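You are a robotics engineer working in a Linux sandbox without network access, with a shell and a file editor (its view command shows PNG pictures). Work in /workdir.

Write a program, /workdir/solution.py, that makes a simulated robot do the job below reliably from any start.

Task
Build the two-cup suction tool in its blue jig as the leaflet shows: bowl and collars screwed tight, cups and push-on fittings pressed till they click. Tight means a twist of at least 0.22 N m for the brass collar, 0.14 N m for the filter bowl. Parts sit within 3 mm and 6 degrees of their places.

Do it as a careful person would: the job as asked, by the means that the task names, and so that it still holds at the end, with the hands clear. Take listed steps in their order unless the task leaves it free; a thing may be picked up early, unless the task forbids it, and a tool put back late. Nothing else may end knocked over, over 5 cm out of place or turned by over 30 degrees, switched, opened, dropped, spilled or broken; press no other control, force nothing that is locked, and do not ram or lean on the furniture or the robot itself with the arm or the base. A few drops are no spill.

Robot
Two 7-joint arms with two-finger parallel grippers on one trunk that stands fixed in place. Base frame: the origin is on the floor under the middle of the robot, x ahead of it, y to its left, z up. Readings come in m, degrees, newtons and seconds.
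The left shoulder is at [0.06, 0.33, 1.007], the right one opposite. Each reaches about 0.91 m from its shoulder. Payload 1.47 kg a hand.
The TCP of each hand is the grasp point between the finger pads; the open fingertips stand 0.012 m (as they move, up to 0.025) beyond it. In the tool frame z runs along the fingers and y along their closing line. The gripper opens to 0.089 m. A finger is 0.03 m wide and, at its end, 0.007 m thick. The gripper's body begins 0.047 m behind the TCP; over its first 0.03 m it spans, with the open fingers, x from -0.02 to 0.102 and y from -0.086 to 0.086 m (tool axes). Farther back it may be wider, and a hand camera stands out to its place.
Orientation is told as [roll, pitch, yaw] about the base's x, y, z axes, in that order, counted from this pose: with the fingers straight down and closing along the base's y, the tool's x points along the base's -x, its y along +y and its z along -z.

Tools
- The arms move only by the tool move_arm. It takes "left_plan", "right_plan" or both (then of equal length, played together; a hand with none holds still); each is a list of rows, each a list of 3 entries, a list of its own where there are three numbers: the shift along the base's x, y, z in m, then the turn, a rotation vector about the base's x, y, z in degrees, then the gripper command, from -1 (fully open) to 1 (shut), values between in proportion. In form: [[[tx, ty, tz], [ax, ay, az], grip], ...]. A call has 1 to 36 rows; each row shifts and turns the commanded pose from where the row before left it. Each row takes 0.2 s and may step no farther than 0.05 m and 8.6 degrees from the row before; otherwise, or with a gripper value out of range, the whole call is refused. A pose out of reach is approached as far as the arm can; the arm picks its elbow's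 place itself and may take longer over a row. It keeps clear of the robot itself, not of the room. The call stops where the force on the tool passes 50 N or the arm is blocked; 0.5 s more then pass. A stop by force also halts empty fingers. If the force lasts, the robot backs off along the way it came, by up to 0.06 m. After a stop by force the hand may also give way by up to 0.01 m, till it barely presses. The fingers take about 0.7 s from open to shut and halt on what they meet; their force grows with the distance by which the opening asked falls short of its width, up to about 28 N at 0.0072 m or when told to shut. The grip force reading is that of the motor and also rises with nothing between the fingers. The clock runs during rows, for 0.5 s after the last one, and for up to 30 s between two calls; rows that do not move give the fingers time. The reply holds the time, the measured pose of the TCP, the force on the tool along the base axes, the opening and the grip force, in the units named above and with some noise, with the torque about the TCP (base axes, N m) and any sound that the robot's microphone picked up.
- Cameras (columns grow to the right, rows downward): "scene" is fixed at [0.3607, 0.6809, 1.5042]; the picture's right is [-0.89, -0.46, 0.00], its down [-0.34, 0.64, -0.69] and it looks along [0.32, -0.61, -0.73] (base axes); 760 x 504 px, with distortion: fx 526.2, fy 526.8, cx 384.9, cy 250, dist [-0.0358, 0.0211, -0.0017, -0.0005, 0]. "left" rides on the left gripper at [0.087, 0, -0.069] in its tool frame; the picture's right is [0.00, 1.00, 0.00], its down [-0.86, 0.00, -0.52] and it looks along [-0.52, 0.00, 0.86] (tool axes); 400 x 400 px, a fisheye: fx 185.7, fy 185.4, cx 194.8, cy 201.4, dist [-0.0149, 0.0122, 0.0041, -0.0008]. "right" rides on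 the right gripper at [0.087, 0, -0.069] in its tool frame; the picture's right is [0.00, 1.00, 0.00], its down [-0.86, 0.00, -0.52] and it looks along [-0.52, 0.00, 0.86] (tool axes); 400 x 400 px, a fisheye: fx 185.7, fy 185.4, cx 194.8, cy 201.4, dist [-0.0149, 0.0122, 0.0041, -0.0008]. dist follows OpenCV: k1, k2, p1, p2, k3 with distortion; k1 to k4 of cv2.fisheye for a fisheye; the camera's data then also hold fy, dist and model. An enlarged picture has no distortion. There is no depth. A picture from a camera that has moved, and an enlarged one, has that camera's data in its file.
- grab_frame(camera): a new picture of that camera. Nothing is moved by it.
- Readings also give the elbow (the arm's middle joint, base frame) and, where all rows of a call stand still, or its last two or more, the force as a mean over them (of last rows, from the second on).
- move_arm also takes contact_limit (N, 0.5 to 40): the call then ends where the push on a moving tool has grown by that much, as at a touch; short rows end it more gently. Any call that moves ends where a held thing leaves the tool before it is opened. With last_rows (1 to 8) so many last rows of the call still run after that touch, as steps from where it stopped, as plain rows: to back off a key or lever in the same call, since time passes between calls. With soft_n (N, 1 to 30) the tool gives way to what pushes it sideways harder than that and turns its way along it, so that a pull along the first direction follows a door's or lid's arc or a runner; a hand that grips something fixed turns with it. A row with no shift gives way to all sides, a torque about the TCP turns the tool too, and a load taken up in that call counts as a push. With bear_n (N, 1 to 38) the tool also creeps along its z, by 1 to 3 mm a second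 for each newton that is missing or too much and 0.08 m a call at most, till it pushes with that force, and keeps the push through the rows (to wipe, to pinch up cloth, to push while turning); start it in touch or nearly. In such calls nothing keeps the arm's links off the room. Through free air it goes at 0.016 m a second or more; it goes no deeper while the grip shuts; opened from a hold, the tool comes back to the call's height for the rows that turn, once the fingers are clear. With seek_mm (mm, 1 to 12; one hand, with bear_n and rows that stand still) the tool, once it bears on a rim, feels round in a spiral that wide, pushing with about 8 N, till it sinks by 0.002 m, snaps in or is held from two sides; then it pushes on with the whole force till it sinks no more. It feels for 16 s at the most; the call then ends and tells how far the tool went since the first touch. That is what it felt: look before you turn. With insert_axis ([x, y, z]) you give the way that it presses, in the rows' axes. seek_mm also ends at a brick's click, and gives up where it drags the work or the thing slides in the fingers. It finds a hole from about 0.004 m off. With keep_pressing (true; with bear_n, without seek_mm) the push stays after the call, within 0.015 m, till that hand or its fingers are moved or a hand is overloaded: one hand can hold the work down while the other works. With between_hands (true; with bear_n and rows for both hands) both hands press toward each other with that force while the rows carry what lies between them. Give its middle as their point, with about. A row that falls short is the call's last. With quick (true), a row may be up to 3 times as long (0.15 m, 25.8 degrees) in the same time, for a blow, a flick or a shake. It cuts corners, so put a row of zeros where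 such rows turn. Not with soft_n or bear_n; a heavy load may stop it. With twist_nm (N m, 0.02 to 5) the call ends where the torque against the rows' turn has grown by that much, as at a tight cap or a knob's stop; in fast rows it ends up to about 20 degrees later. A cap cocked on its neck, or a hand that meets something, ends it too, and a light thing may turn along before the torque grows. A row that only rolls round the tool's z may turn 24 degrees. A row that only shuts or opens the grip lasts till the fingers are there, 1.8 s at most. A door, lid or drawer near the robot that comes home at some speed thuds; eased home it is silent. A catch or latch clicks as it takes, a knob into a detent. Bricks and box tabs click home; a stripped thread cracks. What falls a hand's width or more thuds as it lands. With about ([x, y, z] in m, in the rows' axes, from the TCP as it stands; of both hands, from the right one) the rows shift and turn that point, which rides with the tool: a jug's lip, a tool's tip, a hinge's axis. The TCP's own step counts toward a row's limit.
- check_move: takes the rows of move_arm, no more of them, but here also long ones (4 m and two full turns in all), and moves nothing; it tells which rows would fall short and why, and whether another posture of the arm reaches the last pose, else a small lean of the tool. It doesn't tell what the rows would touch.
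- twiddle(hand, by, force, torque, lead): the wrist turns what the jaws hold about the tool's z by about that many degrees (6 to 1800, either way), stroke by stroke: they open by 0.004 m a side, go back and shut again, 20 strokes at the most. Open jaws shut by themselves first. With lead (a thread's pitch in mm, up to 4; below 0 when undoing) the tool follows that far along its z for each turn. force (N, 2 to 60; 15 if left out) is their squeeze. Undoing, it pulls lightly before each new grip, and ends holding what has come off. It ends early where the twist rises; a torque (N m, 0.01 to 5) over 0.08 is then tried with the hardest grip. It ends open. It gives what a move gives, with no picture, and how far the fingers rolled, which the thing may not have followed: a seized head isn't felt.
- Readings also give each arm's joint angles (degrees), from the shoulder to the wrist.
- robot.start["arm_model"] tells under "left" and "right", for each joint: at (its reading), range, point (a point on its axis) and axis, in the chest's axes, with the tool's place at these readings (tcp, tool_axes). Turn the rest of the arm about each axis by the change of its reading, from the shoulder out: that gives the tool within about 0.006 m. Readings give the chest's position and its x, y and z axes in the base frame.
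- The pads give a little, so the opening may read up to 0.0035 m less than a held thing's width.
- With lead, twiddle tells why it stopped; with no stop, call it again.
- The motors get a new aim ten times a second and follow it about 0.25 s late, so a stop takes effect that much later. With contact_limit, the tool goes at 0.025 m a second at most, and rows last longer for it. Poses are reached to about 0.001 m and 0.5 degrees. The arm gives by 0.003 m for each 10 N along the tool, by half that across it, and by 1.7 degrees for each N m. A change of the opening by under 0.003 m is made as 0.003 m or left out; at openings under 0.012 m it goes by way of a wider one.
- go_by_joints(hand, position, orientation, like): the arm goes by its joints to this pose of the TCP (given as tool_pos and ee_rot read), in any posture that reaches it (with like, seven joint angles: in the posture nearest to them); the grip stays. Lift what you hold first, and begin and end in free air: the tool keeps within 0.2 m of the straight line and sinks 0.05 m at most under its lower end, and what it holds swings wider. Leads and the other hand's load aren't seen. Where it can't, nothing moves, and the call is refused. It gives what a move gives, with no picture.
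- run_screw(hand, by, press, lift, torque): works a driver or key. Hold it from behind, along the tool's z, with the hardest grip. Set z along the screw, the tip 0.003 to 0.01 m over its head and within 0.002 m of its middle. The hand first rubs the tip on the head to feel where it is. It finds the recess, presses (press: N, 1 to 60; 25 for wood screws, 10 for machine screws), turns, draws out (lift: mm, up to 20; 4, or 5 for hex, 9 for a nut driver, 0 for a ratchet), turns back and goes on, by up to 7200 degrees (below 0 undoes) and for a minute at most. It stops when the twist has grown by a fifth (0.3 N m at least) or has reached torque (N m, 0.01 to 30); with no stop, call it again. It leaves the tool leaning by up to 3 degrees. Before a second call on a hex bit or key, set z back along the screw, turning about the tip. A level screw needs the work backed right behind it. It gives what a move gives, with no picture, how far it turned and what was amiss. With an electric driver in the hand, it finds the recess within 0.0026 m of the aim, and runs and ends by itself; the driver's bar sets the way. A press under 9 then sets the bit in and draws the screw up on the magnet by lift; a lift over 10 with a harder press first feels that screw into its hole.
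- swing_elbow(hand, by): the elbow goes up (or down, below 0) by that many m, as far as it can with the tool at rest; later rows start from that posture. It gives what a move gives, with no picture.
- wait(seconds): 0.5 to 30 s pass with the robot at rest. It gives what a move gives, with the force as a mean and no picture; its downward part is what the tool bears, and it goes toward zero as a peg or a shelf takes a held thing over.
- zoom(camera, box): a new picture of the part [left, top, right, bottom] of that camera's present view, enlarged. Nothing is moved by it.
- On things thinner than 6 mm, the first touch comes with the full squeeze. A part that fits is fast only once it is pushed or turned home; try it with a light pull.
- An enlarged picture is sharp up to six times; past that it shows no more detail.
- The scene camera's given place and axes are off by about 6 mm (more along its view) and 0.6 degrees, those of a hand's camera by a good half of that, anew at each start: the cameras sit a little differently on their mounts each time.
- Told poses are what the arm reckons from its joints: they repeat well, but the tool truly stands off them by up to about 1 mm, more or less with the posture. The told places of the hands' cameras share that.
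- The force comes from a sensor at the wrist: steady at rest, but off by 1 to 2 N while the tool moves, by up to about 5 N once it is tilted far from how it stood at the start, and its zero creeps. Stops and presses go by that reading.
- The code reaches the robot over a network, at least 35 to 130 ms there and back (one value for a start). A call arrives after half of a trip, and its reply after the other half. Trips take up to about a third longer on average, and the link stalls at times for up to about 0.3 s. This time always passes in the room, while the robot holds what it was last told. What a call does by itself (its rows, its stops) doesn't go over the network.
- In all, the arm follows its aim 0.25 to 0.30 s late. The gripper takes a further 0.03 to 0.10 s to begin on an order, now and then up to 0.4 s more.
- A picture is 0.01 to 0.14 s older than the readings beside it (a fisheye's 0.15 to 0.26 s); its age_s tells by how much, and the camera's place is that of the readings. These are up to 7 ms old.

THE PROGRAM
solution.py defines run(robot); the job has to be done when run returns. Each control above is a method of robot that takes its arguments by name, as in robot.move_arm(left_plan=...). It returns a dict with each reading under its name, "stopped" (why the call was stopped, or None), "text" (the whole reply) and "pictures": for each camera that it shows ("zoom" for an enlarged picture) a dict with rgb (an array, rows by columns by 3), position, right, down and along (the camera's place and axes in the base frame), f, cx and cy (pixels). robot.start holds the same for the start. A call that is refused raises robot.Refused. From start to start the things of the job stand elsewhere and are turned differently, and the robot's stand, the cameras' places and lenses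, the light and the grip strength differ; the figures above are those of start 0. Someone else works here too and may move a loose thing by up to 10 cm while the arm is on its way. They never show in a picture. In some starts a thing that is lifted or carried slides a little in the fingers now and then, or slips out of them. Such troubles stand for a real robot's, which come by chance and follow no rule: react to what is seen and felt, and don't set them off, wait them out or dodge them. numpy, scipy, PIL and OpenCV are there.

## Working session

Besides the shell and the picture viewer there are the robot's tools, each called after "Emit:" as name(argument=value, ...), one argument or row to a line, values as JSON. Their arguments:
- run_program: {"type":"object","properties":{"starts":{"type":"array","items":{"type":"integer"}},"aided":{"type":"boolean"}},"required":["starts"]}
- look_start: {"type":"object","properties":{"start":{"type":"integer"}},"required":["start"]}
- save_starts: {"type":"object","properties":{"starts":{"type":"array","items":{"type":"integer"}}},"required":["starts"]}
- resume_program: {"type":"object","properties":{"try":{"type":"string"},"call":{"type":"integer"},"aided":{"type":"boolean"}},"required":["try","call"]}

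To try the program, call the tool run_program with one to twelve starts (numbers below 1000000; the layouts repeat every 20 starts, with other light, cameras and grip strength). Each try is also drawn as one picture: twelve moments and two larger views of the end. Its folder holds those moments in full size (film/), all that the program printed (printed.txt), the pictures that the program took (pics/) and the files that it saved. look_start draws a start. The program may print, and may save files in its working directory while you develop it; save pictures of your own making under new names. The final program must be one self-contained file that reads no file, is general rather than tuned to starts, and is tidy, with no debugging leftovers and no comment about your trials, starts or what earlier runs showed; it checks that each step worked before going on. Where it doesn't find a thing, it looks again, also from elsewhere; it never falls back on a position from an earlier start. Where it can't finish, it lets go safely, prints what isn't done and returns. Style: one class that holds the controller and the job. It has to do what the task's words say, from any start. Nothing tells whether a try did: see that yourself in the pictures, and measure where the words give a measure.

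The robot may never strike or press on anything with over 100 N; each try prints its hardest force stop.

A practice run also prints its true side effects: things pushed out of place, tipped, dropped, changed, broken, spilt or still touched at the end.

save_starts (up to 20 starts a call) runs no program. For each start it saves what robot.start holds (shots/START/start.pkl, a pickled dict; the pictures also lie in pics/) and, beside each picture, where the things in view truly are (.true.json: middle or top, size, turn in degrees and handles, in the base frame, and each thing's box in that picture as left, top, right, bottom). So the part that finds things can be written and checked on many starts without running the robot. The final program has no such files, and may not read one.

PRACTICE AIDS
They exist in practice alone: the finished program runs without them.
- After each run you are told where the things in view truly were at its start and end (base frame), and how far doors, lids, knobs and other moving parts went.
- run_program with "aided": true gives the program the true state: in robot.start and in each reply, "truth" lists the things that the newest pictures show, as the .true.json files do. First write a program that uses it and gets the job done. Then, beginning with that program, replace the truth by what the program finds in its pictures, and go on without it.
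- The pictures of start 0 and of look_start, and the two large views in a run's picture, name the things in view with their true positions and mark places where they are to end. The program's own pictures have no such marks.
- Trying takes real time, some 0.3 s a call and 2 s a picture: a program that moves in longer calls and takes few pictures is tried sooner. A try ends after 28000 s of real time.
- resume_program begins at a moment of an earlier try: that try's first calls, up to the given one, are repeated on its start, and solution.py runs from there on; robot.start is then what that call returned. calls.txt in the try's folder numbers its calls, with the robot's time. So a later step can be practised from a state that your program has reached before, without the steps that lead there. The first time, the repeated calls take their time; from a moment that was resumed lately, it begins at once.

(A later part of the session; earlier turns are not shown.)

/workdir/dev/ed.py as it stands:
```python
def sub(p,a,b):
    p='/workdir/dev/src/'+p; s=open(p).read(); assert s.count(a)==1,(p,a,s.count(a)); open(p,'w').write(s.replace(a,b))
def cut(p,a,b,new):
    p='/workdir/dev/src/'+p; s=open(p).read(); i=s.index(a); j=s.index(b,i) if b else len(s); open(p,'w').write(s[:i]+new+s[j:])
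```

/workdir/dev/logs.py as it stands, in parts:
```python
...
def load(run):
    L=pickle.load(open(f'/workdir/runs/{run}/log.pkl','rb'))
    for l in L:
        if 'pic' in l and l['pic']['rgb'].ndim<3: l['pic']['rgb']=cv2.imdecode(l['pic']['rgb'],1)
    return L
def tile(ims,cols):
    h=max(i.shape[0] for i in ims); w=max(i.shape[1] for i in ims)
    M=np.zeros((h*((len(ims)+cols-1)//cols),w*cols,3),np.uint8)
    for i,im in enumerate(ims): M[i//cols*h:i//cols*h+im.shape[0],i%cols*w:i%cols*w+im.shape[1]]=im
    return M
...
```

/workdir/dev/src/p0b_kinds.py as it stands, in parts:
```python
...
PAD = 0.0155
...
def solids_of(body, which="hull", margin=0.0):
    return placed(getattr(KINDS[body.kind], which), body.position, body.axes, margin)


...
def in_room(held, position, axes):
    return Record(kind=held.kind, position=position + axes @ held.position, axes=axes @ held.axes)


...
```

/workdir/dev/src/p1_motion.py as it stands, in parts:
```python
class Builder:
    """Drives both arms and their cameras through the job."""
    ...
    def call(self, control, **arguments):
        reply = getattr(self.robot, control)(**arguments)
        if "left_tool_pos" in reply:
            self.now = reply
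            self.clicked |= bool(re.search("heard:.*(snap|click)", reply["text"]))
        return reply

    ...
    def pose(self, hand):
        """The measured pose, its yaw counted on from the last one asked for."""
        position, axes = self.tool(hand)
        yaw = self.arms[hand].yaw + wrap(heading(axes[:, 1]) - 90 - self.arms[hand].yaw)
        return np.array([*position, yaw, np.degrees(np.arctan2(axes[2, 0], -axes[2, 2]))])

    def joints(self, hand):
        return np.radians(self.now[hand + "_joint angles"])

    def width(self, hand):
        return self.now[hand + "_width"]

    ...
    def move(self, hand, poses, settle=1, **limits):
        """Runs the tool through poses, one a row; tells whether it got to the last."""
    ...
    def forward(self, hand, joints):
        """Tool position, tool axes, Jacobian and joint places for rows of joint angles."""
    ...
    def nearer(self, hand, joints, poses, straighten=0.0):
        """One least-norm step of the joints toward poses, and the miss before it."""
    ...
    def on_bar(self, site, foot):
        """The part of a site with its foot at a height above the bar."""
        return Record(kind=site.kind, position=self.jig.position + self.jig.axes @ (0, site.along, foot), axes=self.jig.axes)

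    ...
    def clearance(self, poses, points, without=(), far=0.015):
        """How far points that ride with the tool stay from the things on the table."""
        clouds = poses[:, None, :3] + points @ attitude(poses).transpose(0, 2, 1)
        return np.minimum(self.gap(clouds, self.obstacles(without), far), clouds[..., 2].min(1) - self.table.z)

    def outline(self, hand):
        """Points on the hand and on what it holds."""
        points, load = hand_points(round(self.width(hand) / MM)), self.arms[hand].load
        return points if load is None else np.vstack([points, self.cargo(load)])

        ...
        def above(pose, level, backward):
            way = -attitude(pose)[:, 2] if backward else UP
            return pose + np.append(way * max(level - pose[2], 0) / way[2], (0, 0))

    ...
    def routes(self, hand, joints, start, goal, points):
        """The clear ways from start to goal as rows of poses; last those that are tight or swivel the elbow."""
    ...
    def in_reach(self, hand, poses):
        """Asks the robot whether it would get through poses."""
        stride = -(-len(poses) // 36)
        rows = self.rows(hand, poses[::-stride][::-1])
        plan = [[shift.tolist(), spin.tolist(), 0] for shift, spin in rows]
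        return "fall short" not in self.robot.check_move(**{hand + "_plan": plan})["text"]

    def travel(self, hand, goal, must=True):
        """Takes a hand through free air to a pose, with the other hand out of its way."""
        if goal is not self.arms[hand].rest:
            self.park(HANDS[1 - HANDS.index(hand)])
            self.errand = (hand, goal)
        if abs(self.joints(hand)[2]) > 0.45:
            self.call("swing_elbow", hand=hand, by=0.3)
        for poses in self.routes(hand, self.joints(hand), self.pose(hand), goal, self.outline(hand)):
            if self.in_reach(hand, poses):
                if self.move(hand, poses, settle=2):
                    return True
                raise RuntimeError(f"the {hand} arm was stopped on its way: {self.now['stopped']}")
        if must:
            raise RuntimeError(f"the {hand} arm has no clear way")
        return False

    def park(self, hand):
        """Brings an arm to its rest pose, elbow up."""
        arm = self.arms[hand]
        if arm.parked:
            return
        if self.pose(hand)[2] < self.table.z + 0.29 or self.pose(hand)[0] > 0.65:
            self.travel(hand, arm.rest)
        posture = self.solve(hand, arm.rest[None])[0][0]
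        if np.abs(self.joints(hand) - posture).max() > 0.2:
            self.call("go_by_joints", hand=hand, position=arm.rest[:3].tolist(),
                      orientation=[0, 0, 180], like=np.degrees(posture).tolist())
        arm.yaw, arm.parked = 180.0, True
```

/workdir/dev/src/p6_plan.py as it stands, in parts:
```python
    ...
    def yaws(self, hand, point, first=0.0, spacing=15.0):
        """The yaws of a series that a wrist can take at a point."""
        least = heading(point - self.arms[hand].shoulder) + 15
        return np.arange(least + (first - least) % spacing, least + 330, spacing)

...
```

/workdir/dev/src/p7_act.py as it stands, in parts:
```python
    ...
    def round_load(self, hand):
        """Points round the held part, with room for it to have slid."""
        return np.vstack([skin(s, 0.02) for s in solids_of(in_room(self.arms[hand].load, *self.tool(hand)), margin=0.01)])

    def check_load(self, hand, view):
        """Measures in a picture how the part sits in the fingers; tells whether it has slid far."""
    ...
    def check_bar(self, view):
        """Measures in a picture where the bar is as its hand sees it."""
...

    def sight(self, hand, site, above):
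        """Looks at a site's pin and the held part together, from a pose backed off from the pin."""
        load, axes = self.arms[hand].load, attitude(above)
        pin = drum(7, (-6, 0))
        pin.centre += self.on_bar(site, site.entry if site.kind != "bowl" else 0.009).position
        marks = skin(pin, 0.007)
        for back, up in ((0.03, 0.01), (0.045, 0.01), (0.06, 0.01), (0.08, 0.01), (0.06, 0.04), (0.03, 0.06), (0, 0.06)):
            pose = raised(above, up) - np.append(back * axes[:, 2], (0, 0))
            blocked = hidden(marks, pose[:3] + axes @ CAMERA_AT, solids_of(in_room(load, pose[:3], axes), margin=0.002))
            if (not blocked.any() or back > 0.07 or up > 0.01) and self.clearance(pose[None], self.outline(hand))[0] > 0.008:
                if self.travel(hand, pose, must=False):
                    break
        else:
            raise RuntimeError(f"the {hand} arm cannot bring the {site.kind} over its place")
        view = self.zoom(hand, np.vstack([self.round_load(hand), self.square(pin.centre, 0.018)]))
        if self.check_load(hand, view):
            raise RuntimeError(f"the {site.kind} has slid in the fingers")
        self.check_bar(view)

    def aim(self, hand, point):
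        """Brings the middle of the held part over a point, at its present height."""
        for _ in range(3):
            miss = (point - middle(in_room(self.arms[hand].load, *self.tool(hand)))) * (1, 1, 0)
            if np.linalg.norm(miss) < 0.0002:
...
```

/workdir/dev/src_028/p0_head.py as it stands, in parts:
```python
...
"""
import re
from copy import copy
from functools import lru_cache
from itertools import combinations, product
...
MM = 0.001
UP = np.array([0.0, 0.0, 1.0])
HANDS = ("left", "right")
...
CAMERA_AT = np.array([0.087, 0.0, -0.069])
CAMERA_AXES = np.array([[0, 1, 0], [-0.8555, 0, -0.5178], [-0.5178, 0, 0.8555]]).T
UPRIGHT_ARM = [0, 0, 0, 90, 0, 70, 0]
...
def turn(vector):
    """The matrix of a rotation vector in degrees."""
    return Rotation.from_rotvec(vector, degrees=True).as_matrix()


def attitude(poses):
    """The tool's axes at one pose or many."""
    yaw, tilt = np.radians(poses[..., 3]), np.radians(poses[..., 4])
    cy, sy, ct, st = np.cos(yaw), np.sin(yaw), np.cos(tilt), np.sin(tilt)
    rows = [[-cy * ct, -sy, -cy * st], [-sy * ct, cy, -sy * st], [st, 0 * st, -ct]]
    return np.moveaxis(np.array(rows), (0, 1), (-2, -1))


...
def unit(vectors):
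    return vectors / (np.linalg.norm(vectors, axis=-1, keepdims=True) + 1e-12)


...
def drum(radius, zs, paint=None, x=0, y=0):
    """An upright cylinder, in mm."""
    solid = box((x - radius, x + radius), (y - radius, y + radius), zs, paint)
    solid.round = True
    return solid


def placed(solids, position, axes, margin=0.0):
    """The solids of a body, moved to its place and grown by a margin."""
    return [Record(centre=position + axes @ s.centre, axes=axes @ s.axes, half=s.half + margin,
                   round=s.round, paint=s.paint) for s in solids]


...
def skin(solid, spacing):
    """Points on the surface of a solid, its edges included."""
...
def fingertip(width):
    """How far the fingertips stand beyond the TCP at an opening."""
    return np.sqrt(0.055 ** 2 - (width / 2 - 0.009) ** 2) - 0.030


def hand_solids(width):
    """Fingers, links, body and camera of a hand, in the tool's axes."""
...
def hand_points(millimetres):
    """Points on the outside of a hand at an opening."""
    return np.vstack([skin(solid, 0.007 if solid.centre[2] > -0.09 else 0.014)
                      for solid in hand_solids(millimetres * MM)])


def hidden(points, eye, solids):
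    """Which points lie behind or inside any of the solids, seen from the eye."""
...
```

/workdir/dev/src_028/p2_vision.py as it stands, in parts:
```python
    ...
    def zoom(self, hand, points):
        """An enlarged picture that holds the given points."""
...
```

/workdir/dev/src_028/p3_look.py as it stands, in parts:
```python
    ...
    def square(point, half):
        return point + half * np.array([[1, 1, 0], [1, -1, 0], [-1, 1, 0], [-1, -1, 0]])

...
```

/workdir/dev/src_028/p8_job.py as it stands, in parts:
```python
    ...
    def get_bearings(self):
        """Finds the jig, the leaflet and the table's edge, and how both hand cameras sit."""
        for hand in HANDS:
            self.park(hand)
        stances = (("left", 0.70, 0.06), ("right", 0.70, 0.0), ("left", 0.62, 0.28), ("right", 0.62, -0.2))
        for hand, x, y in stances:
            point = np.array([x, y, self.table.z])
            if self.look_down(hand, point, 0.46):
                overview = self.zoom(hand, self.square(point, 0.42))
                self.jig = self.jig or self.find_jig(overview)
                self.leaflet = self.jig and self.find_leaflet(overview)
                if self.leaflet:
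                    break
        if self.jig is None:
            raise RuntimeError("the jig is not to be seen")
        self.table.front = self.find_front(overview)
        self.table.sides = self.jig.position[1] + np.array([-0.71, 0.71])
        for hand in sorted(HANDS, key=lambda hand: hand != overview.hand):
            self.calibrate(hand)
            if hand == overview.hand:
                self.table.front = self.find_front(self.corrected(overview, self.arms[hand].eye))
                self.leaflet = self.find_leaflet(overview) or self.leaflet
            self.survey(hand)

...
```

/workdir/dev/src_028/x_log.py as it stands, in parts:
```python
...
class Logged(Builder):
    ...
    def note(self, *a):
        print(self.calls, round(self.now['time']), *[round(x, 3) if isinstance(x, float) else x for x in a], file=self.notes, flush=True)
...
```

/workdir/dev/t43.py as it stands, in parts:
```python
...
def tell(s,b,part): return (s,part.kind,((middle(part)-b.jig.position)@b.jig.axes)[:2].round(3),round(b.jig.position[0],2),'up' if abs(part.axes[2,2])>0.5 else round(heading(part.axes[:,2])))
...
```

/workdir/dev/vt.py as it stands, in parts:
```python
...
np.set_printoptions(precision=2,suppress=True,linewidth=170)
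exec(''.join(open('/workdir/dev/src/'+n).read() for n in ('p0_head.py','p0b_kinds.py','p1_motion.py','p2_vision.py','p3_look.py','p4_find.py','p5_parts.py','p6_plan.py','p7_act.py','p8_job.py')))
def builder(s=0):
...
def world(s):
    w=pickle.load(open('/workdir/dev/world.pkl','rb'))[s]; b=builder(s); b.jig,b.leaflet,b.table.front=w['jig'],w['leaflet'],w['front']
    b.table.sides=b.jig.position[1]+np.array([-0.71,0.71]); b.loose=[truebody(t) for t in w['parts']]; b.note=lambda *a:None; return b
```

```bash
cd /workdir/dev; python3 - <<'E'
from ed import *
sub('p0_head.py','import re\n','import re\nfrom contextlib import suppress\n')
sub('p1_motion.py','''        if self.pose(hand)[2] < self.table.z + 0.29 or self.pose(hand)[0] > 0.65:
            self.travel(hand, arm.rest)
''','''        pose = self.pose(hand)
        if (pose[2] < self.table.z + 0.29 or pose[0] > 0.65) and not self.travel(hand, arm.rest, must=False):
            self.run_to(hand, np.array([min(pose[0], 0.55), pose[1], *arm.rest[2:] * (1, 0, 0) + (0, pose[3], 0)]))
''')
cut('p1_motion.py','    def travel','    def park','''    def travel(self, hand, goal, must=True):
        """Takes a hand through free air to a pose, with the other hand out of its way."""
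        self.park(HANDS[1 - HANDS.index(hand)])
        self.errand = (hand, goal)
        return self.run_to(hand, goal, must)

    def run_to(self, hand, goal, must=True):
        """Takes a hand to a pose by the first clear way; tells whether there was one."""
        if abs(self.joints(hand)[2]) > 0.45:
            self.call("swing_elbow", hand=hand, by=0.3)
        for poses in self.routes(hand, self.joints(hand), self.pose(hand), goal, self.outline(hand)):
            if self.in_reach(hand, poses):
                if self.move(hand, poses, settle=2):
                    return True
                raise RuntimeError(f"the {hand} arm was stopped on its way: {self.now['stopped']}")
        if must:
            raise RuntimeError(f"the {hand} arm has no clear way")
        return False

''')
sub('p1_motion.py','''        pose = self.pose(hand)
        if (pose[2] < self.table.z + 0.29 or pose[0] > 0.65) and not self.travel(hand, arm.rest, must=False):
            self.run_to(hand, np.array([min(pose[0], 0.55), pose[1], *arm.rest[2:] * (1, 0, 0) + (0, pose[3], 0)]))
''','''        x, y, z, yaw, _ = self.pose(hand)
        if (z < self.table.z + 0.29 or x > 0.65) and not self.run_to(hand, arm.rest, must=False):
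            self.run_to(hand, np.array([min(x, 0.55), y, arm.rest[2], yaw, 0]))
''')
sub('p8_job.py','''        for hand in HANDS:
            self.park(hand)
        stances''','''        for hand in HANDS * 2:
            with suppress(self.robot.Refused):
                self.park(hand)
        stances''')
E
cat > t44.py <<'E'
from vt import *
import glob
for s in (24,33):
    b=Builder(types.SimpleNamespace(start=pickle.load(open(f'/workdir/shots/{s}/start.pkl','rb'))))
    h='right'; x,y,z,yaw,_=b.pose(h); print(b.pose(h), np.degrees(b.joints(h)))
    for goal in (b.arms[h].rest,np.array([min(x,.55),y,1.08,yaw,0])):
        r=next(b.routes(h,b.joints(h),b.pose(h),goal,b.outline(h)),None); print(None if r is None else len(r))
E
python3 t44.py; grep -n "call" ../runs/030_start24/notes.txt; cat ../runs/030_start24/calls.txt
```

```text
[ 0.43 -0.18  1.03  0.1  -0.  ] [  81.6  -27.4  -49.3  122.6  -21.    77.  -139.4]
None
3
[ 0.41 -0.21  1.03  0.   -0.  ] [  78.5  -34.8  -47.3  126.8  -25.3   79.5 -138.3]
None
None
1 3.5 s go_by_joints
2 4.7 s swing_elbow
3 5.9 s swing_elbow
```

```bash
cd /workdir/dev; python3 - <<'E'
from ed import *
sub('p1_motion.py','''        if (z < self.table.z + 0.29 or x > 0.65) and not''','''        if (z < self.table.z + (0.29 if self.jig else 0.24) or x > 0.65) and not''')
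cut('p7_act.py','    def sight','    def aim','''    def sight(self, hand, site, above):
        """Looks at the held part and at its pin, from a pose just short of the pin."""
        load, axes = self.arms[hand].load, attitude(above)
        pin = drum(7, (-6, 0))
        pin.centre += self.on_bar(site, site.entry if site.kind != "bowl" else 0.009).position
        before = [up * UP + far * turn([0, 0, angle]) @ (-1, 0, 0)
                  for up, angle, far in product((0, 0.02), (0, 30, -30), (0.075, 0.055))]
        backed = [0.01 * UP - far * axes[:, 2] for far in (0.03, 0.045, 0.06, 0.08)] + [0.06 * UP]
        for step in before + backed:
            pose, eye = above + np.append(step, (0, 0)), above[:3] + step + axes @ CAMERA_AT
            solids = solids_of(in_room(load, pose[:3], axes), margin=0.002) + placed(hand_solids(self.width(hand))[5:], pose[:3], axes)
            seen = not hidden(skin(pin, 0.007), eye, solids).any() and unit(pin.centre - eye) @ axes @ CAMERA_AXES[:, 2] > 0.7
            if (seen or step is backed[-1]) and self.clearance(pose[None], self.outline(hand))[0] > 0.008:
                if self.travel(hand, pose, must=False):
                    break
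        else:
            raise RuntimeError(f"the {hand} arm cannot bring the {site.kind} over its place")
        self.note("sight", step)
        if self.check_load(hand, self.zoom(hand, self.round_load(hand))):
            raise RuntimeError(f"the {site.kind} has slid in the fingers")
        self.check_bar(self.zoom(hand, np.vstack([self.square(pin.centre, 0.025), self.square(pin.centre - 0.02 * UP, 0.025)])))

''')
E
cat > t45.py <<'E'
from vt import *
# general orientations for hard cases
import vt
def attitude6(poses):
    A=attitude5(poses)
    if poses.shape[-1]==5: return A
    return A@Rotation.from_rotvec(np.radians(poses[...,5:6])*np.array([1,0,0])).as_matrix()
attitude5=vt.attitude; vt.attitude=attitude6
def solve(b,hand,poses,elbow):
    joints=np.tile(np.radians(UPRIGHT_ARM),(len(poses),1)); position=b.forward(hand,joints[:1])[0][0]
    start=np.array([*position,180,0,0])
    for share in np.minimum(np.arange(1,19)/8,1): joints,miss=b.nearer(hand,joints,start+share*(poses-start),0.3)
    j=joints.copy(); ok=(miss<0.002)&(np.degrees(j[:,3])>elbow)
    low,high=b.arms[hand].limits; ok&=((j>low+0.1)&(j<high-0.1)).all(1)
    return ok,np.degrees(j[:,3])
def cases():
    for k in (3,4):
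        for s,loose,steps,i in pickle.load(open(f'hard{k}.pkl','rb')):
            b=world(s); b.loose,b.steps=loose,steps; yield s,b,loose[i]
from t43 import tell
def free(b,poses,width,part,along):
    pts=hand_points(round(width/MM)); out=[]
    for p in poses:
        way=-attitude6(p)[:,2] if along else UP
        ps=p+np.pad(np.outer((0,0.015,0.03,0.05),way),((0,0),(0,3)))
        if b.clearance(ps[:1],pts[::5],[part],MM)[0]<0: out.append(False); continue
        pads,rest=(b.clearance(ps,pts[w],[part]).min() for w in (pts[:,2]>-0.02,pts[:,2]<=-0.02))
        out.append(pads>0.0002 and rest>0.003)
        if out[-1]: break
    return any(out)
if __name__=='__main__':
  for n,(s,b,part) in enumerate(cases()):
    if n%2!=int(sys.argv[1]): continue
    block=solids_of(part)[0]; top=block.centre+(np.abs(block.axes[2])@block.half)*UP; res=[]
    for mode in ('touch','pinch'):
      for rolls,elbow in (((0,),43),((0,),22),((-30,-20,-10,10,20,30),43),((-30,-20,-10,10,20,30),22)):
        found=False
        for hand in HANDS:
            P=np.array([(0,0,0,yaw,tilt,roll) for yaw in b.yaws(hand,part.position) for tilt in range(-40,65,5) for roll in rolls],float)
            A=attitude6(P)
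            if mode=='touch':
                w=0.0; tips=np.array([(x,y,fingertip(0)) for x in (-PAD,PAD) for y in (-0.007,0.007)])
                low=(A@tips.T).transpose(0,2,1); k=low[...,2].argmin(1); off=low[np.arange(len(P)),k]
                P[:,:3]=top-off*(0.7,0.7,1)
            else:
                ws=2*(np.abs(A[:,:,1]@block.axes)@block.half if not(block.round and abs(part.axes[2,2])>.5) else np.full(len(P),block.half[0])); w=np.median(ws)+0.009
                tips=np.array([(x,y,fingertip(w)) for x in (-PAD,PAD) for y in (-w/2-0.007,w/2+0.007)])
                low=(A@tips.T).transpose(0,2,1)[...,2].min(1)
                P[:,:3]=block.centre-A[:,:,2]*(fingertip(w)-0.006); P[:,2]=np.maximum(P[:,2],0.742-low)
            ok,j4=solve(b,hand,P,elbow)
            if free(b,P[ok],w,part,False): found=True; break
        res.append(int(found))
    print(*tell(s,b,part),res,flush=True)
E
OMP_NUM_THREADS=1 timeout 570 python3 t45.py 0 > o1.txt & OMP_NUM_THREADS=1 timeout 570 python3 t45.py 1 > o2.txt; wait; cat o1.txt o2.txt
```

```text
18 sleeve [ 0.06 -0.07] 0.68 up [1, 1, 1, 1, 0, 0, 0, 1]
7 cup [ 0.07 -0.03] 0.68 up [1, 1, 1, 1, 0, 0, 1, 1]
15 bush [ 0.06 -0.09] 0.73 -90 [0, 0, 0, 0, 0, 0, 0, 0]
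14 silencer [-0.06 -0.02] 0.63 -90 [1, 1, 1, 1, 0, 0, 1, 1]
2 filter [0.06 0.06] 0.78 -90 [1, 1, 1, 1, 0, 0, 0, 0]
12 bush [0.06 0.01] 0.73 -90 [1, 1, 0, 1, 0, 0, 0, 0]
18 spring [0.06 0.05] 0.68 90 [1, 1, 1, 1, 0, 0, 1, 1]
7 bush [0.07 0.04] 0.68 -61 [1, 1, 1, 1, 0, 1, 1, 1]
5 sleeve [ 0.06 -0.05] 0.68 up [0, 1, 1, 1, 0, 0, 0, 1]
0 sleeve [0.06 0.07] 0.68 90 [1, 1, 1, 1, 0, 0, 1, 1]
12 collar [ 0.07 -0.01] 0.73 up [0, 1, 0, 1, 0, 0, 0, 0]
10 spring [0.06 0.05] 0.68 90 [1, 1, 1, 1, 0, 0, 1, 1]
15 filter [0.06 0.14] 0.73 up [1, 1, 1, 1, 0, 0, 0, 0]
2 collar [0.15 0.16] 0.78 up [0, 1, 1, 1, 0, 1, 1, 1]
12 silencer [0.06 0.05] 0.73 90 [0, 0, 0, 1, 0, 0, 0, 0]
9 cup [ 0.07 -0.05] 0.68 up [1, 1, 1, 1, 0, 0, 1, 1]
5 sleeve [ 0.09 -0.13] 0.68 95 [1, 1, 1, 1, 1, 1, 1, 1]
15 silencer [0.06 0.  ] 0.73 90 [0, 0, 0, 0, 0, 0, 0, 0]
11 collar [ 0.07 -0.12] 0.68 up [0, 1, 1, 1, 0, 0, 1, 1]
10 collar [ 0.07 -0.06] 0.68 up [0, 0, 1, 1, 0, 0, 1, 1]
12 sleeve [ 0.06 -0.18] 0.73 2 [1, 1, 1, 1, 1, 1, 1, 1]
12 spring [ 0.1  -0.14] 0.73 -171 [1, 1, 1, 1, 0, 0, 1, 1]
17 spring [0.07 0.01] 0.68 48 [1, 1, 1, 1, 0, 0, 0, 0]
5 spring [0.06 0.04] 0.68 -90 [1, 1, 1, 1, 0, 0, 0, 1]
9 sensor [0.06 0.12] 0.68 90 [1, 1, 1, 1, 0, 0, 1, 1]
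18 filter [0.15 0.02] 0.68 152 [1, 1, 1, 1, 1, 1, 1, 1]
5 collar [ 0.07 -0.05] 0.68 up [0, 0, 1, 1, 0, 0, 1, 1]
12 spring [ 0.1  -0.12] 0.73 up [1, 1, 1, 1, 0, 0, 1, 1]
12 silencer [ 0.06 -0.06] 0.73 up [0, 0, 1, 1, 0, 0, 0, 0]
12 ejector [ 0.07 -0.09] 0.73 up [1, 1, 1, 1, 0, 0, 0, 1]
15 spring [0.06 0.02] 0.73 90 [0, 0, 0, 0, 0, 0, 0, 0]
1 filter [0.06 0.01] 0.68 up [1, 1, 1, 1, 0, 0, 0, 0]
11 bush [0.06 0.12] 0.68 90 [1, 1, 1, 1, 1, 1, 1, 1]
17 bush [0.06 0.05] 0.68 -85 [1, 1, 1, 1, 0, 0, 0, 1]
12 collar [0.09 0.02] 0.73 up [0, 0, 1, 1, 0, 0, 0, 0]
11 cup [ 0.07 -0.13] 0.68 up [1, 1, 1, 1, 0, 0, 1, 1]
18 cup [ 0.07 -0.15] 0.68 up [1, 1, 1, 1, 0, 0, 1, 1]
7 spring [ 0.06 -0.08] 0.68 -90 [0, 1, 1, 1, 0, 0, 0, 1]
12 bush [0.08 0.  ] 0.73 -164 [1, 1, 1, 1, 0, 0, 0, 0]
4 spring [0.08 0.06] 0.68 -164 [1, 1, 1, 1, 0, 1, 1, 1]
2 filter [0.07 0.11] 0.78 up [0, 0, 0, 0, 0, 0, 0, 0]
```

```bash
cd /workdir/dev/src; wc -l *; cat p0_head.py p0b_kinds.py
```

```text
   228 p0_head.py
   201 p0b_kinds.py
   321 p1_motion.py
   102 p2_vision.py
    55 p3_look.py
    98 p4_find.py
   144 p5_parts.py
   247 p6_plan.py
   379 p7_act.py
   182 p8_job.py
    22 x_chaos.py
    17 x_collect.py
    14 x_e1.py
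    66 x_log.py
    19 x_res.py
     3 x_run.py
  2098 total
"""Builds the two-cup suction tool in its jig, step by step as the leaflet shows.

A pose is (x, y, z, yaw, tilt): the TCP, the heading of the hand and its lean about the closing
line, in m and degrees. A body is a part, the jig or the leaflet: a kind, a position and axes.
"""
import re
from contextlib import suppress
from copy import copy
from functools import lru_cache
from itertools import combinations, product
from types import SimpleNamespace as Record

import cv2
import numpy as np
from scipy.optimize import least_squares
from scipy.spatial.transform import Rotation

MM = 0.001
UP = np.array([0.0, 0.0, 1.0])
HANDS = ("left", "right")
OPEN = 0.089
CAMERA_AT = np.array([0.087, 0.0, -0.069])
CAMERA_AXES = np.array([[0, 1, 0], [-0.8555, 0, -0.5178], [-0.5178, 0, 0.8555]]).T
UPRIGHT_ARM = [0, 0, 0, 90, 0, 70, 0]
CORNERS = np.array(list(product((-1.0, 1.0), repeat=3)))
RINGS = np.array([[np.cos(a), np.sin(a), z] for a in np.arange(24) * np.pi / 12 for z in (-1, 1)])


def turn(vector):
    """The matrix of a rotation vector in degrees."""
    return Rotation.from_rotvec(vector, degrees=True).as_matrix()


def attitude(poses):
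    """The tool's axes at one pose or many."""
    yaw, tilt = np.radians(poses[..., 3]), np.radians(poses[..., 4])
    cy, sy, ct, st = np.cos(yaw), np.sin(yaw), np.cos(tilt), np.sin(tilt)
    rows = [[-cy * ct, -sy, -cy * st], [-sy * ct, cy, -sy * st], [st, 0 * st, -ct]]
    return np.moveaxis(np.array(rows), (0, 1), (-2, -1))


def heading(vector):
    return np.degrees(np.arctan2(vector[..., 1], vector[..., 0]))


def unit(vectors):
    return vectors / (np.linalg.norm(vectors, axis=-1, keepdims=True) + 1e-12)


def wrap(angle):
    return (angle + 180) % 360 - 180


def raised(pose, height):
    return pose + np.array([0, 0, height, 0, 0])


def between(start, goal, pace=0.04, swing=7.5):
    """Evenly spaced poses after start, up to goal."""
    step = goal - start
    count = int(np.ceil(max(np.linalg.norm(step[:3]) / pace, np.hypot(*step[3:]) / swing, 1)))
    return start + np.arange(1, count + 1)[:, None] / count * step


def box(xs, ys, zs, paint=None, axes=np.eye(3), origin=(0, 0, 0)):
    """A solid from its extents in mm."""
    low, high = np.sort(np.array([xs, ys, zs], float)).T * MM
    return Record(centre=np.array(origin) * MM + axes @ (low + high) / 2, axes=axes,
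                  half=(high - low) / 2, round=False, paint=paint)


def drum(radius, zs, paint=None, x=0, y=0):
    """An upright cylinder, in mm."""
    solid = box((x - radius, x + radius), (y - radius, y + radius), zs, paint)
    solid.round = True
    return solid


def placed(solids, position, axes, margin=0.0):
    """The solids of a body, moved to its place and grown by a margin."""
    return [Record(centre=position + axes @ s.centre, axes=axes @ s.axes, half=s.half + margin,
                   round=s.round, paint=s.paint) for s in solids]


def distance(points, solid):
    """Signed distances of points from a solid."""
    local = (points - solid.centre) @ solid.axes
    if solid.round:
        over = np.stack([np.hypot(local[:, 0], local[:, 1]) - solid.half[0],
                         np.abs(local[:, 2]) - solid.half[2]], 1)
    else:
        over = np.abs(local) - solid.half
    return np.linalg.norm(np.maximum(over, 0), axis=1) + np.minimum(over.max(1), 0)


def skin(solid, spacing):
    """Points on the surface of a solid, its edges included."""
    counts = np.ceil(2 * solid.half / spacing).astype(int) + 1
    grid = np.stack(np.meshgrid(*(np.linspace(-1, 1, n) for n in counts)), -1).reshape(-1, 3)
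    grid = grid[np.abs(grid).max(1) > 0.999]
    if solid.round:
        flat = grid[:, :2]
        flat *= (np.abs(flat).max(1) / np.maximum(np.hypot(*flat.T), 1e-9))[:, None]
    return solid.centre + (grid * solid.half) @ solid.axes.T


def fingertip(width):
    """How far the fingertips stand beyond the TCP at an opening."""
    return np.sqrt(0.055 ** 2 - (width / 2 - 0.009) ** 2) - 0.030


def hand_solids(width):
    """Fingers, links, body and camera of a hand, in the tool's axes."""
    half, tip = width / 2 / MM, fingertip(width) / MM
    knuckle = np.array([54 + 0.74 * half, np.interp(half, (0, 27, 45), (-41, -55, -72))])
    solids = [box((-27, 27), (-52, 52), (-82, -47)), box((-35, 35), (-52, 52), (-135, -82)),
              box((-58, -33), (-15, 15), (-120, -83)),
              box((-14, 14), (-14, 14), (-27, 0), axes=turn([0, -31, 0]), origin=(84, 0, -73)),
              box((-60, 0), (-6, 6), (-6, 6), axes=turn([0, -33, 0]), origin=(82, 0, -90))]
    for side in (-1, 1):
        solids.append(box((-15.5, 15.5), side * np.array([half, half + 7]), (tip - 11, tip)))
        solids.append(box((-15.5, 15.5), side * np.array([half, half + 14]), (tip - 40, tip - 11)))
        solids.append(box((-15, 15), side * np.array([half, half + 18]), (-50, tip - 40)))
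        for start in (np.array([half + 18, tip - 45]), np.array([50, knuckle[1] - 22])):
            span = (knuckle - start) * (side, 1)
            axes = turn([np.degrees(np.arctan2(span[1], span[0])), 0, 0])
            inward = side * (-10 if span[1] < 0 else 10)
            solids.append(box((-8, 8), (0, np.hypot(*span)), (0, inward), axes=axes,
                              origin=(0, side * start[0], start[1])))
    return solids


@lru_cache(maxsize=None)
def hand_points(millimetres):
    """Points on the outside of a hand at an opening."""
    return np.vstack([skin(solid, 0.007 if solid.centre[2] > -0.09 else 0.014)
                      for solid in hand_solids(millimetres * MM)])


def hidden(points, eye, solids):
    """Which points lie behind or inside any of the solids, seen from the eye."""
    result = np.zeros(len(points), bool)
    for solid in solids:
        half = solid.half - 0.3 * MM
        if half.min() <= 0:
            continue
        start, ray = (eye - solid.centre) @ solid.axes, (points - eye) @ solid.axes + 1e-12
        ends = np.sort([(-half - start) / ray, (half - start) / ray], 0)
        enter, leave = ends[0].max(1), ends[1].min(1)
        if solid.round:
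            a, b = (ray[:, :2] ** 2).sum(1), ray[:, :2] @ start[:2]
            square = b ** 2 - a * (start[:2] @ start[:2] - half[0] ** 2)
            root = np.sqrt(np.maximum(square, 0))
            enter, leave = np.maximum(enter, (-b - root) / a), np.minimum(leave, (-b + root) / a)
        result |= (enter < leave) & (enter < 1) & (leave > 0)
    return result


def contours(solid, eye, spacing):
    """Points on the edges and the outline of a solid, and the edges' directions there."""
    half, points, ways, lines = solid.half, [], [], []
    if solid.round:
        angles = np.linspace(0, 2 * np.pi, max(12, int(2 * np.pi * half[0] / spacing)), endpoint=False)
        ring = np.stack([np.cos(angles), np.sin(angles), 0 * angles], 1)
        for level in {-half[2], half[2]}:
            points.append(ring * half[0] + level * UP)
            ways.append(np.cross(UP, ring))
        local = (eye - solid.centre) @ solid.axes
        spread = np.arccos(min(half[0] / np.hypot(*local[:2]), 1))
        for angle in np.arctan2(local[1], local[0]) + np.array([-spread, spread]):
            lines.append((half[0] * np.array([np.cos(angle), np.sin(angle), 0]), 2))
    else:
        lines = [(np.roll([0, a, b], axis) * half, axis) for axis in range(3) for a in (-1, 1) for b in (-1, 1)]
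    for middle, axis in lines:
        count = int(2 * half[axis] / spacing)
        way = np.tile(np.eye(3)[axis], (count, 1))
        points.append(middle + way * ((np.arange(count)[:, None] + 0.5) / max(count, 1) * 2 - 1) * half[axis])
        ways.append(way)
    return solid.centre + np.vstack(points) @ solid.axes.T, np.vstack(ways) @ solid.axes.T


def pixels(view, points):
    local = (points - view.position) @ view.axes
    return view.f * local[..., :2] / np.maximum(local[..., 2:], 0.01) + view.middle


def sample(image, places):
    """The image's values at pixel places of any shape."""
    flat = places.reshape(-1, 2).astype(np.float32)
    padded = np.vstack([flat, np.zeros((512 - len(flat) % 512, 2), np.float32)]).reshape(-1, 512, 2)
    values = cv2.remap(image, padded, None, cv2.INTER_LINEAR, borderMode=cv2.BORDER_REPLICATE)
    return values.reshape(-1, *image.shape[2:])[:len(flat)].reshape(*places.shape[:-1], *image.shape[2:])


def moved(points, change, pivot, axes=np.eye(3)):
    """Points after a shift (mm) and a turn (degrees) about a pivot, both told in the given axes."""
    return (points - pivot) @ turn(axes @ change[3:6]).T + pivot + axes @ change[:3] * MM


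def shifted(body, change, pivot, axes=np.eye(3)):
    """A body after the same kind of change."""
    return Record(kind=body.kind, position=moved(body.position, change, pivot, axes),
                  axes=turn(axes @ change[3:6]) @ body.axes)


def grid(half, step, dimensions):
    return np.array(list(product(np.arange(-half, half + step / 2, step), repeat=dimensions)))


def on_level(view, places, level):
    """The points at a height that pixel places show."""
    rays = np.concatenate([(places - view.middle) / view.f, np.ones_like(places[..., :1])], -1) @ view.axes.T
    return view.position + rays * ((level - view.position[2]) / np.minimum(rays[..., 2:], -1e-3))


def silhouette(view, solid):
    """The corners, in pixels, of the convex outline of a solid."""
    corners = (RINGS if solid.round else CORNERS) * solid.half @ solid.axes.T + solid.centre
    return cv2.convexHull(pixels(view, corners).astype(np.float32))[:, 0]


def cover(view, solids):
    """A mask of the pixels that solids take up."""
    mask = np.zeros(view.image.shape[:2], np.uint8)
    for solid in solids:
        if ((solid.centre - view.position) @ view.axes[:, 2]) > 0:
            cv2.fillConvexPoly(mask, np.round(16 * silhouette(view, solid)).astype(np.int32), 1, shift=4)
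    return mask > 0


def stack(paint, radius, low, high, below=0.0, above=0.0, x=0, y=0):
    """A cylinder with chamfers at its lower and upper ends, in mm."""
    solids, middle = [drum(radius, (low + below, high - above), paint, x, y)], (low + high) / 2
    if below:
        solids.append(drum(radius - below, (low, middle), paint, x, y))
    if above:
        solids.append(drum(radius - above, (middle, high), paint, x, y))
    return solids


def bore(radius, *levels, x=0):
    """The rims of a hole."""
    return [drum(radius, (level, level), "hole", x) for level in levels]


def part(look, hull, **traits):
    """A kind of part: how it looks, the room that it takes and how it is handled."""
    height = max(solid.centre[2] + solid.half[2] for solid in hull)
    return Record(**{"look": look, "hull": hull, "height": height, "girth": 2 * hull[0].half[:2],
                     "round": hull[0].round, "either_way": False, "mark": look[0].paint, "squeeze": 0.01, "give": 0.001, **traits})


def tube(paint, radius, height, chamfer, hole, **traits):
    """A kind of part that is the same at both ends."""
    look = stack(paint, radius, 0, height, chamfer, chamfer) + bore(hole, 0, height)
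    return part(look, [drum(radius, (0, height))], either_way=True, **traits)


BAR = ([box((-20, 20), (-147, 147), (-9.2, -0.8), "black"), drum(17.9, (0, 1.5), "steel", y=60)]
       + stack("steel", 13.3, 1.5, 9, 0, 0.8, y=60) + stack("steel", 4, 9, 23, 0, 1.2, y=60)
       + stack("brass", 5, 0, 10.5, 0, 1.5)
       + [s for x in (-10, 10) for s in stack("brass", 3, 0, 10.3, 0, 1.2, x, -60)]
       + [s for y in (-125, 125) for s in stack("steel", 5, 0, 78.5, y=y) + stack("steel", 4, 78.5, 91, 0, 1.2, y=y)])
STAND = [box((-44, 44), (-169, 169), (-66, -60), "steel"), drum(31.5, (-52, -44), "steel"), drum(18, (-44, -10), "black")]
STAND += [box((-26.5, 26.5), (126 * side, 154 * side), (-60, -1), "blue") for side in (-1, 1)]
SCREWS = [drum(4, (-60, -56), x=x, y=y) for x in (-36, 36) for y in (-161, 161)]
KINDS = {
    "jig": Record(look=BAR, hull=BAR + STAND + SCREWS),
    "filter": tube("cream", 9, 30, 0.8, 4.9),
    "bush": tube("white", 13, 16, 0, 6.1),
    "spring": part([drum(9.6, (1.5, 22.5), "green")] + bore(6.1, 1.5, 22.5), [drum(9.8, (0, 24))], either_way=True),
    "sleeve": tube("black", 12, 26, 0.8, 5.8),
    "collar": tube("brass", 21, 12, 1, 6.3),
    "bowl": part([drum(17.2, (0, 12), "dark")] + stack("clear", 17, 12, 44, 0, 3) + bore(15.2, 0), [drum(17.5, (0, 44))]),
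    "sensor": part([drum(12, (0, 10), "steel")] + stack("yellow", 12, 10, 36, 0, 2) + bore(5, 0), [drum(12, (0, 36))], mark="yellow"),
    "silencer": part([drum(9, (0, 8.3), "brass")] + stack("orange", 9, 8.3, 28, 0, 3) + bore(4, 0), [drum(9, (0, 28))], mark="orange"),
    "ejector": part([box((-19, 19), (-13, 13), (0, 26), "blue"), drum(4, (26, 35), "brass")] + bore(3, 0, x=-10) + bore(3, 0, x=10),
                    [box((-19, 19), (-13, 13), (0, 26)), drum(4, (26, 35))]),
    "cup": part([drum(27, (7.3, 8.3), "red"), drum(22, (0, 23.5), "red"), drum(27, (23, 24), "red"), drum(25.4, (24, 24), "inner"),
                 drum(18, (16.1, 16.1), "inner"), drum(4.2, (14.2, 14.2), "inner")] + bore(4, 0),
                [drum(27, (0, 24))], squeeze=0.017, give=0.014),
}
SHEET = [box((-1, 1), (-210, 210), (0, 297), axes=turn([0, lean, 0]), origin=(x, 0, 0)) for x, lean in ((0, 30), (297, -30))]
KINDS["leaflet"] = Record(hull=SHEET + [box((0, 297), (-210, 210), (0, 1))])
COUNTS = {"filter": 1, "bowl": 1, "sensor": 1, "ejector": 1, "silencer": 1, "bush": 2, "spring": 2, "sleeve": 2, "collar": 2, "cup": 2}


def step(kind, along, entry, rest, seat, bite=None, tips=12, click=False, twist=None, run=None):
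    """A part's place along the bar, and the heights of its foot: at the pin's tip, let down, and home.

    It is safe on its pin once it has sunk by the bite, and is pressed with the fingertips so far
    apart. A thread runs for about so many degrees and is tightened to a twist in N m.
    """
    return Record(kind=kind, along=along * MM, entry=entry * MM, rest=rest * MM, seat=seat * MM,
                  bite=(bite or min((entry - rest) / 2, 22)) * MM, tips=tips * MM, click=click,
                  twist=twist, run=run, foot=None, done=False)


def leaflet_steps():
    """The leaflet's steps in their order, each with the places that it fills."""
    steps = [[step("filter", 60, 23, 9, 9)], [step("bowl", 60, 39, 7, 2.2, bite=32, twist=0.19, run=1070)],
             [step("sensor", 0, 10.5, 1.2, 0, tips=0, click=True)], [step("ejector", -60, 10.3, 1.2, 0, tips=13, click=True)],
             [step("silencer", -60, 35, 27.2, 26, tips=0, click=True)]]
    stems = [("bush", 0, 0, {}), ("spring", 16, 16, {}), ("sleeve", 40, 40, {}),
             ("collar", 75.2, 66, {"twist": 0.29, "run": 2250}), ("cup", 79.2, 78, {"tips": 44, "click": True})]
    return steps + [[step(kind, y, 91, rest, seat, **how) for y in (125, -125)] for kind, rest, seat, how in stems]


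TILTS = (0, 10, 20, 30, 40, -15, -30)
STEEP_TILTS = range(-40, 65, 5)
OFFSETS = list(product((0, -0.007, 0.007), (0, 0.006)))
TIPPING_TILTS = (45, 55, 60, -45, -35, -30)
PECKS = [np.zeros(3)] + [far * turn([0, 0, angle])[0] for far, count in ((0.0018, 6), (0.0036, 9))
                         for angle in np.arange(count) * 360 / count]
SLIDES = np.array([(x, 0, z, 0, 0, 0) for x, z in product(range(-20, 21), range(-4, 21)) if z <= 4 or x >= -2])
HOVER = 0.07
LIFT = 0.022
PAD = 0.0155
BENCH = 0.64
BAR_TOP = 0.066
HUES = np.array([[1 / 3, 1 / 3, 1 / 3], [1, 0, -1], [-0.5, 1, -0.5]]).T

# Each paint's brightness, red against blue and green against both, as logarithms of its ratio
# to the table's colour: their middles, then their spreads.
PAINTS = {
    "table": ((-0.04, 0.00, 0.00), (0.13, 0.022, 0.013)),
    "black": ((-0.8, 0.00, -0.01), (0.3, 0.03, 0.017)),
    "dark": ((-0.72, -0.02, -0.02), (0.25, 0.035, 0.02)),
    "steel": ((0.15, -0.01, -0.01), (0.4, 0.03, 0.016)),
    "clear": ((0.00, -0.08, 0.02), (0.18, 0.033, 0.015)),
    "white": ((0.25, 0.055, 0.008), (0.28, 0.025, 0.012)),
    "cream": ((0.00, 0.29, 0.075), (0.35, 0.06, 0.02)),
    "brass": ((0.00, 0.68, 0.16), (0.45, 0.17, 0.04)),
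    "orange": ((-0.46, 0.82, 0.06), (0.16, 0.15, 0.035)),
    "yellow": ((-0.18, 1.28, 0.45), (0.22, 0.3, 0.13)),
    "red": ((-0.57, 0.82, -0.36), (0.25, 0.17, 0.08)),
    "green": ((-0.52, -0.18, 0.47), (0.3, 0.09, 0.15)),
    "blue": ((-0.25, -0.70, 0.00), (0.3, 0.17, 0.045)),
}


def middle(body):
    return body.position + body.axes[:, 2] * KINDS[body.kind].height / 2


def solids_of(body, which="hull", margin=0.0):
    return placed(getattr(KINDS[body.kind], which), body.position, body.axes, margin)


def resting(kind, axes, point):
    """A part that rests in a given attitude with its middle above a point."""
    position = point + lift_of(kind, axes[2]) * UP - axes[:, 2] * KINDS[kind].height / 2
    return Record(kind=kind, position=position, axes=axes)


def postures(kind):
    """The attitudes in which a part can rest on the table, grouped by the face that is down."""
    known = KINDS[kind]
    ends = [np.eye(3)] if known.either_way else [np.eye(3), turn([180, 0, 0])]
    sides = [turn([90, 0, 0])] if known.round else [turn([90, 0, 0]), turn([0, 90, 0])]
    half, whole = ([turn([0, 0, yaw]) for yaw in range(0, span, 15)] for span in (180, 360))
    return ([[spin @ end for spin in (half[:1] if known.round else half)] for end in ends]
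            + [[spin @ side for spin in (half if known.either_way else whole)] for side in sides])


def lift_of(kind, normal):
    """The height of a resting part's middle, when a direction in its own axes points up."""
    known = KINDS[kind]
    return np.abs(normal) @ [*known.girth, known.height] / 2


def upright(body):
    return body.axes[2, 2] > 0.9 or (KINDS[body.kind].either_way and body.axes[2, 2] < -0.9)


def in_hand(body, position, axes):
    """A body in the axes of a tool whose fingers have centred it."""
    held = Record(kind=body.kind, position=(body.position - position) @ axes, axes=axes.T @ body.axes)
    held.position[1] -= middle(held)[1]
    return held


def in_room(held, position, axes):
    return Record(kind=held.kind, position=position + axes @ held.position, axes=axes @ held.axes)


def setting(held, normal, points, yaws):
    """The poses at which a held part rests on points, a direction in its own axes pointing up."""
    up = held.axes @ normal
    poses = np.zeros((len(yaws), 5))
    poses[:, 3], poses[:, 4] = yaws, np.degrees(np.arctan2(up[0], -up[2]))
    poses[:, :3] = points + lift_of(held.kind, normal) * UP - attitude(poses) @ middle(held)
    return poses


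def touching(point, tips, yaws, tilts):
    """The poses at which the fingertips, so far apart, bear from above on a point."""
    poses = np.array([(0, 0, 0, yaw, tilt) for yaw in yaws for tilt in tilts], float).reshape(-1, 5)
    edge = np.outer(-np.sign(poses[:, 4]), (PAD, 0, 0)) + (0, 0, fingertip(tips))
    poses[:, :3] = point - (attitude(poses) @ edge[..., None])[..., 0]
    return poses


def pinch(body, yaw, tilt, tipping=False, offset=(0, 0)):
    """How the hand takes a resting part from a side: to carry it as it is, or to tip it over.

    The pads reach as far over the part as keeps them off its support, before and after. Where
    there is no room for that, they stand off by an offset: ahead and up.
    """
    block = solids_of(body)[0]
    pose, side = np.array([0, 0, 0, yaw, tilt], float), np.sign(tilt) or 1
    ahead, across, _ = attitude(pose * (1, 1, 1, 1, 0)).T
    standing = block.round and abs(body.axes[2, 2]) > 0.5
    length, width = (2 * (block.half[0] if standing else np.abs(way @ block.axes) @ block.half) for way in (ahead, across))
    if abs(across @ body.axes[:, 2]) > 0.5:
        block.centre, width = middle(body), KINDS[body.kind].height
    height = 2 * np.abs(block.axes[2]) @ block.half
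    sine, cosine, tip = abs(np.sin(np.radians(tilt))), np.cos(np.radians(tilt)), fingertip(width)
    if tipping:
        forward, low = length / 2 - max(0.0025, length - 0.036) - PAD * cosine, max(0.0015, height - 0.034)
    else:
        forward = PAD * (cosine - 1 + abs(tilt) / 45)
        low = max(0.002, height - 0.02) if standing or not block.round else 0.002
    forward, low = forward + offset[0], low + offset[1] * min(height / 0.03, 1)
    pose[:3] = block.centre + side * (forward - tip * sine) * ahead + (low - height / 2 + PAD * sine + tip * cosine) * UP
    return Record(pose=pose, width=width, tipping=tipping, offset=offset, held=in_hand(body, pose[:3], attitude(pose)),
                  normal=(-side * ahead if tipping else UP) @ body.axes)
```

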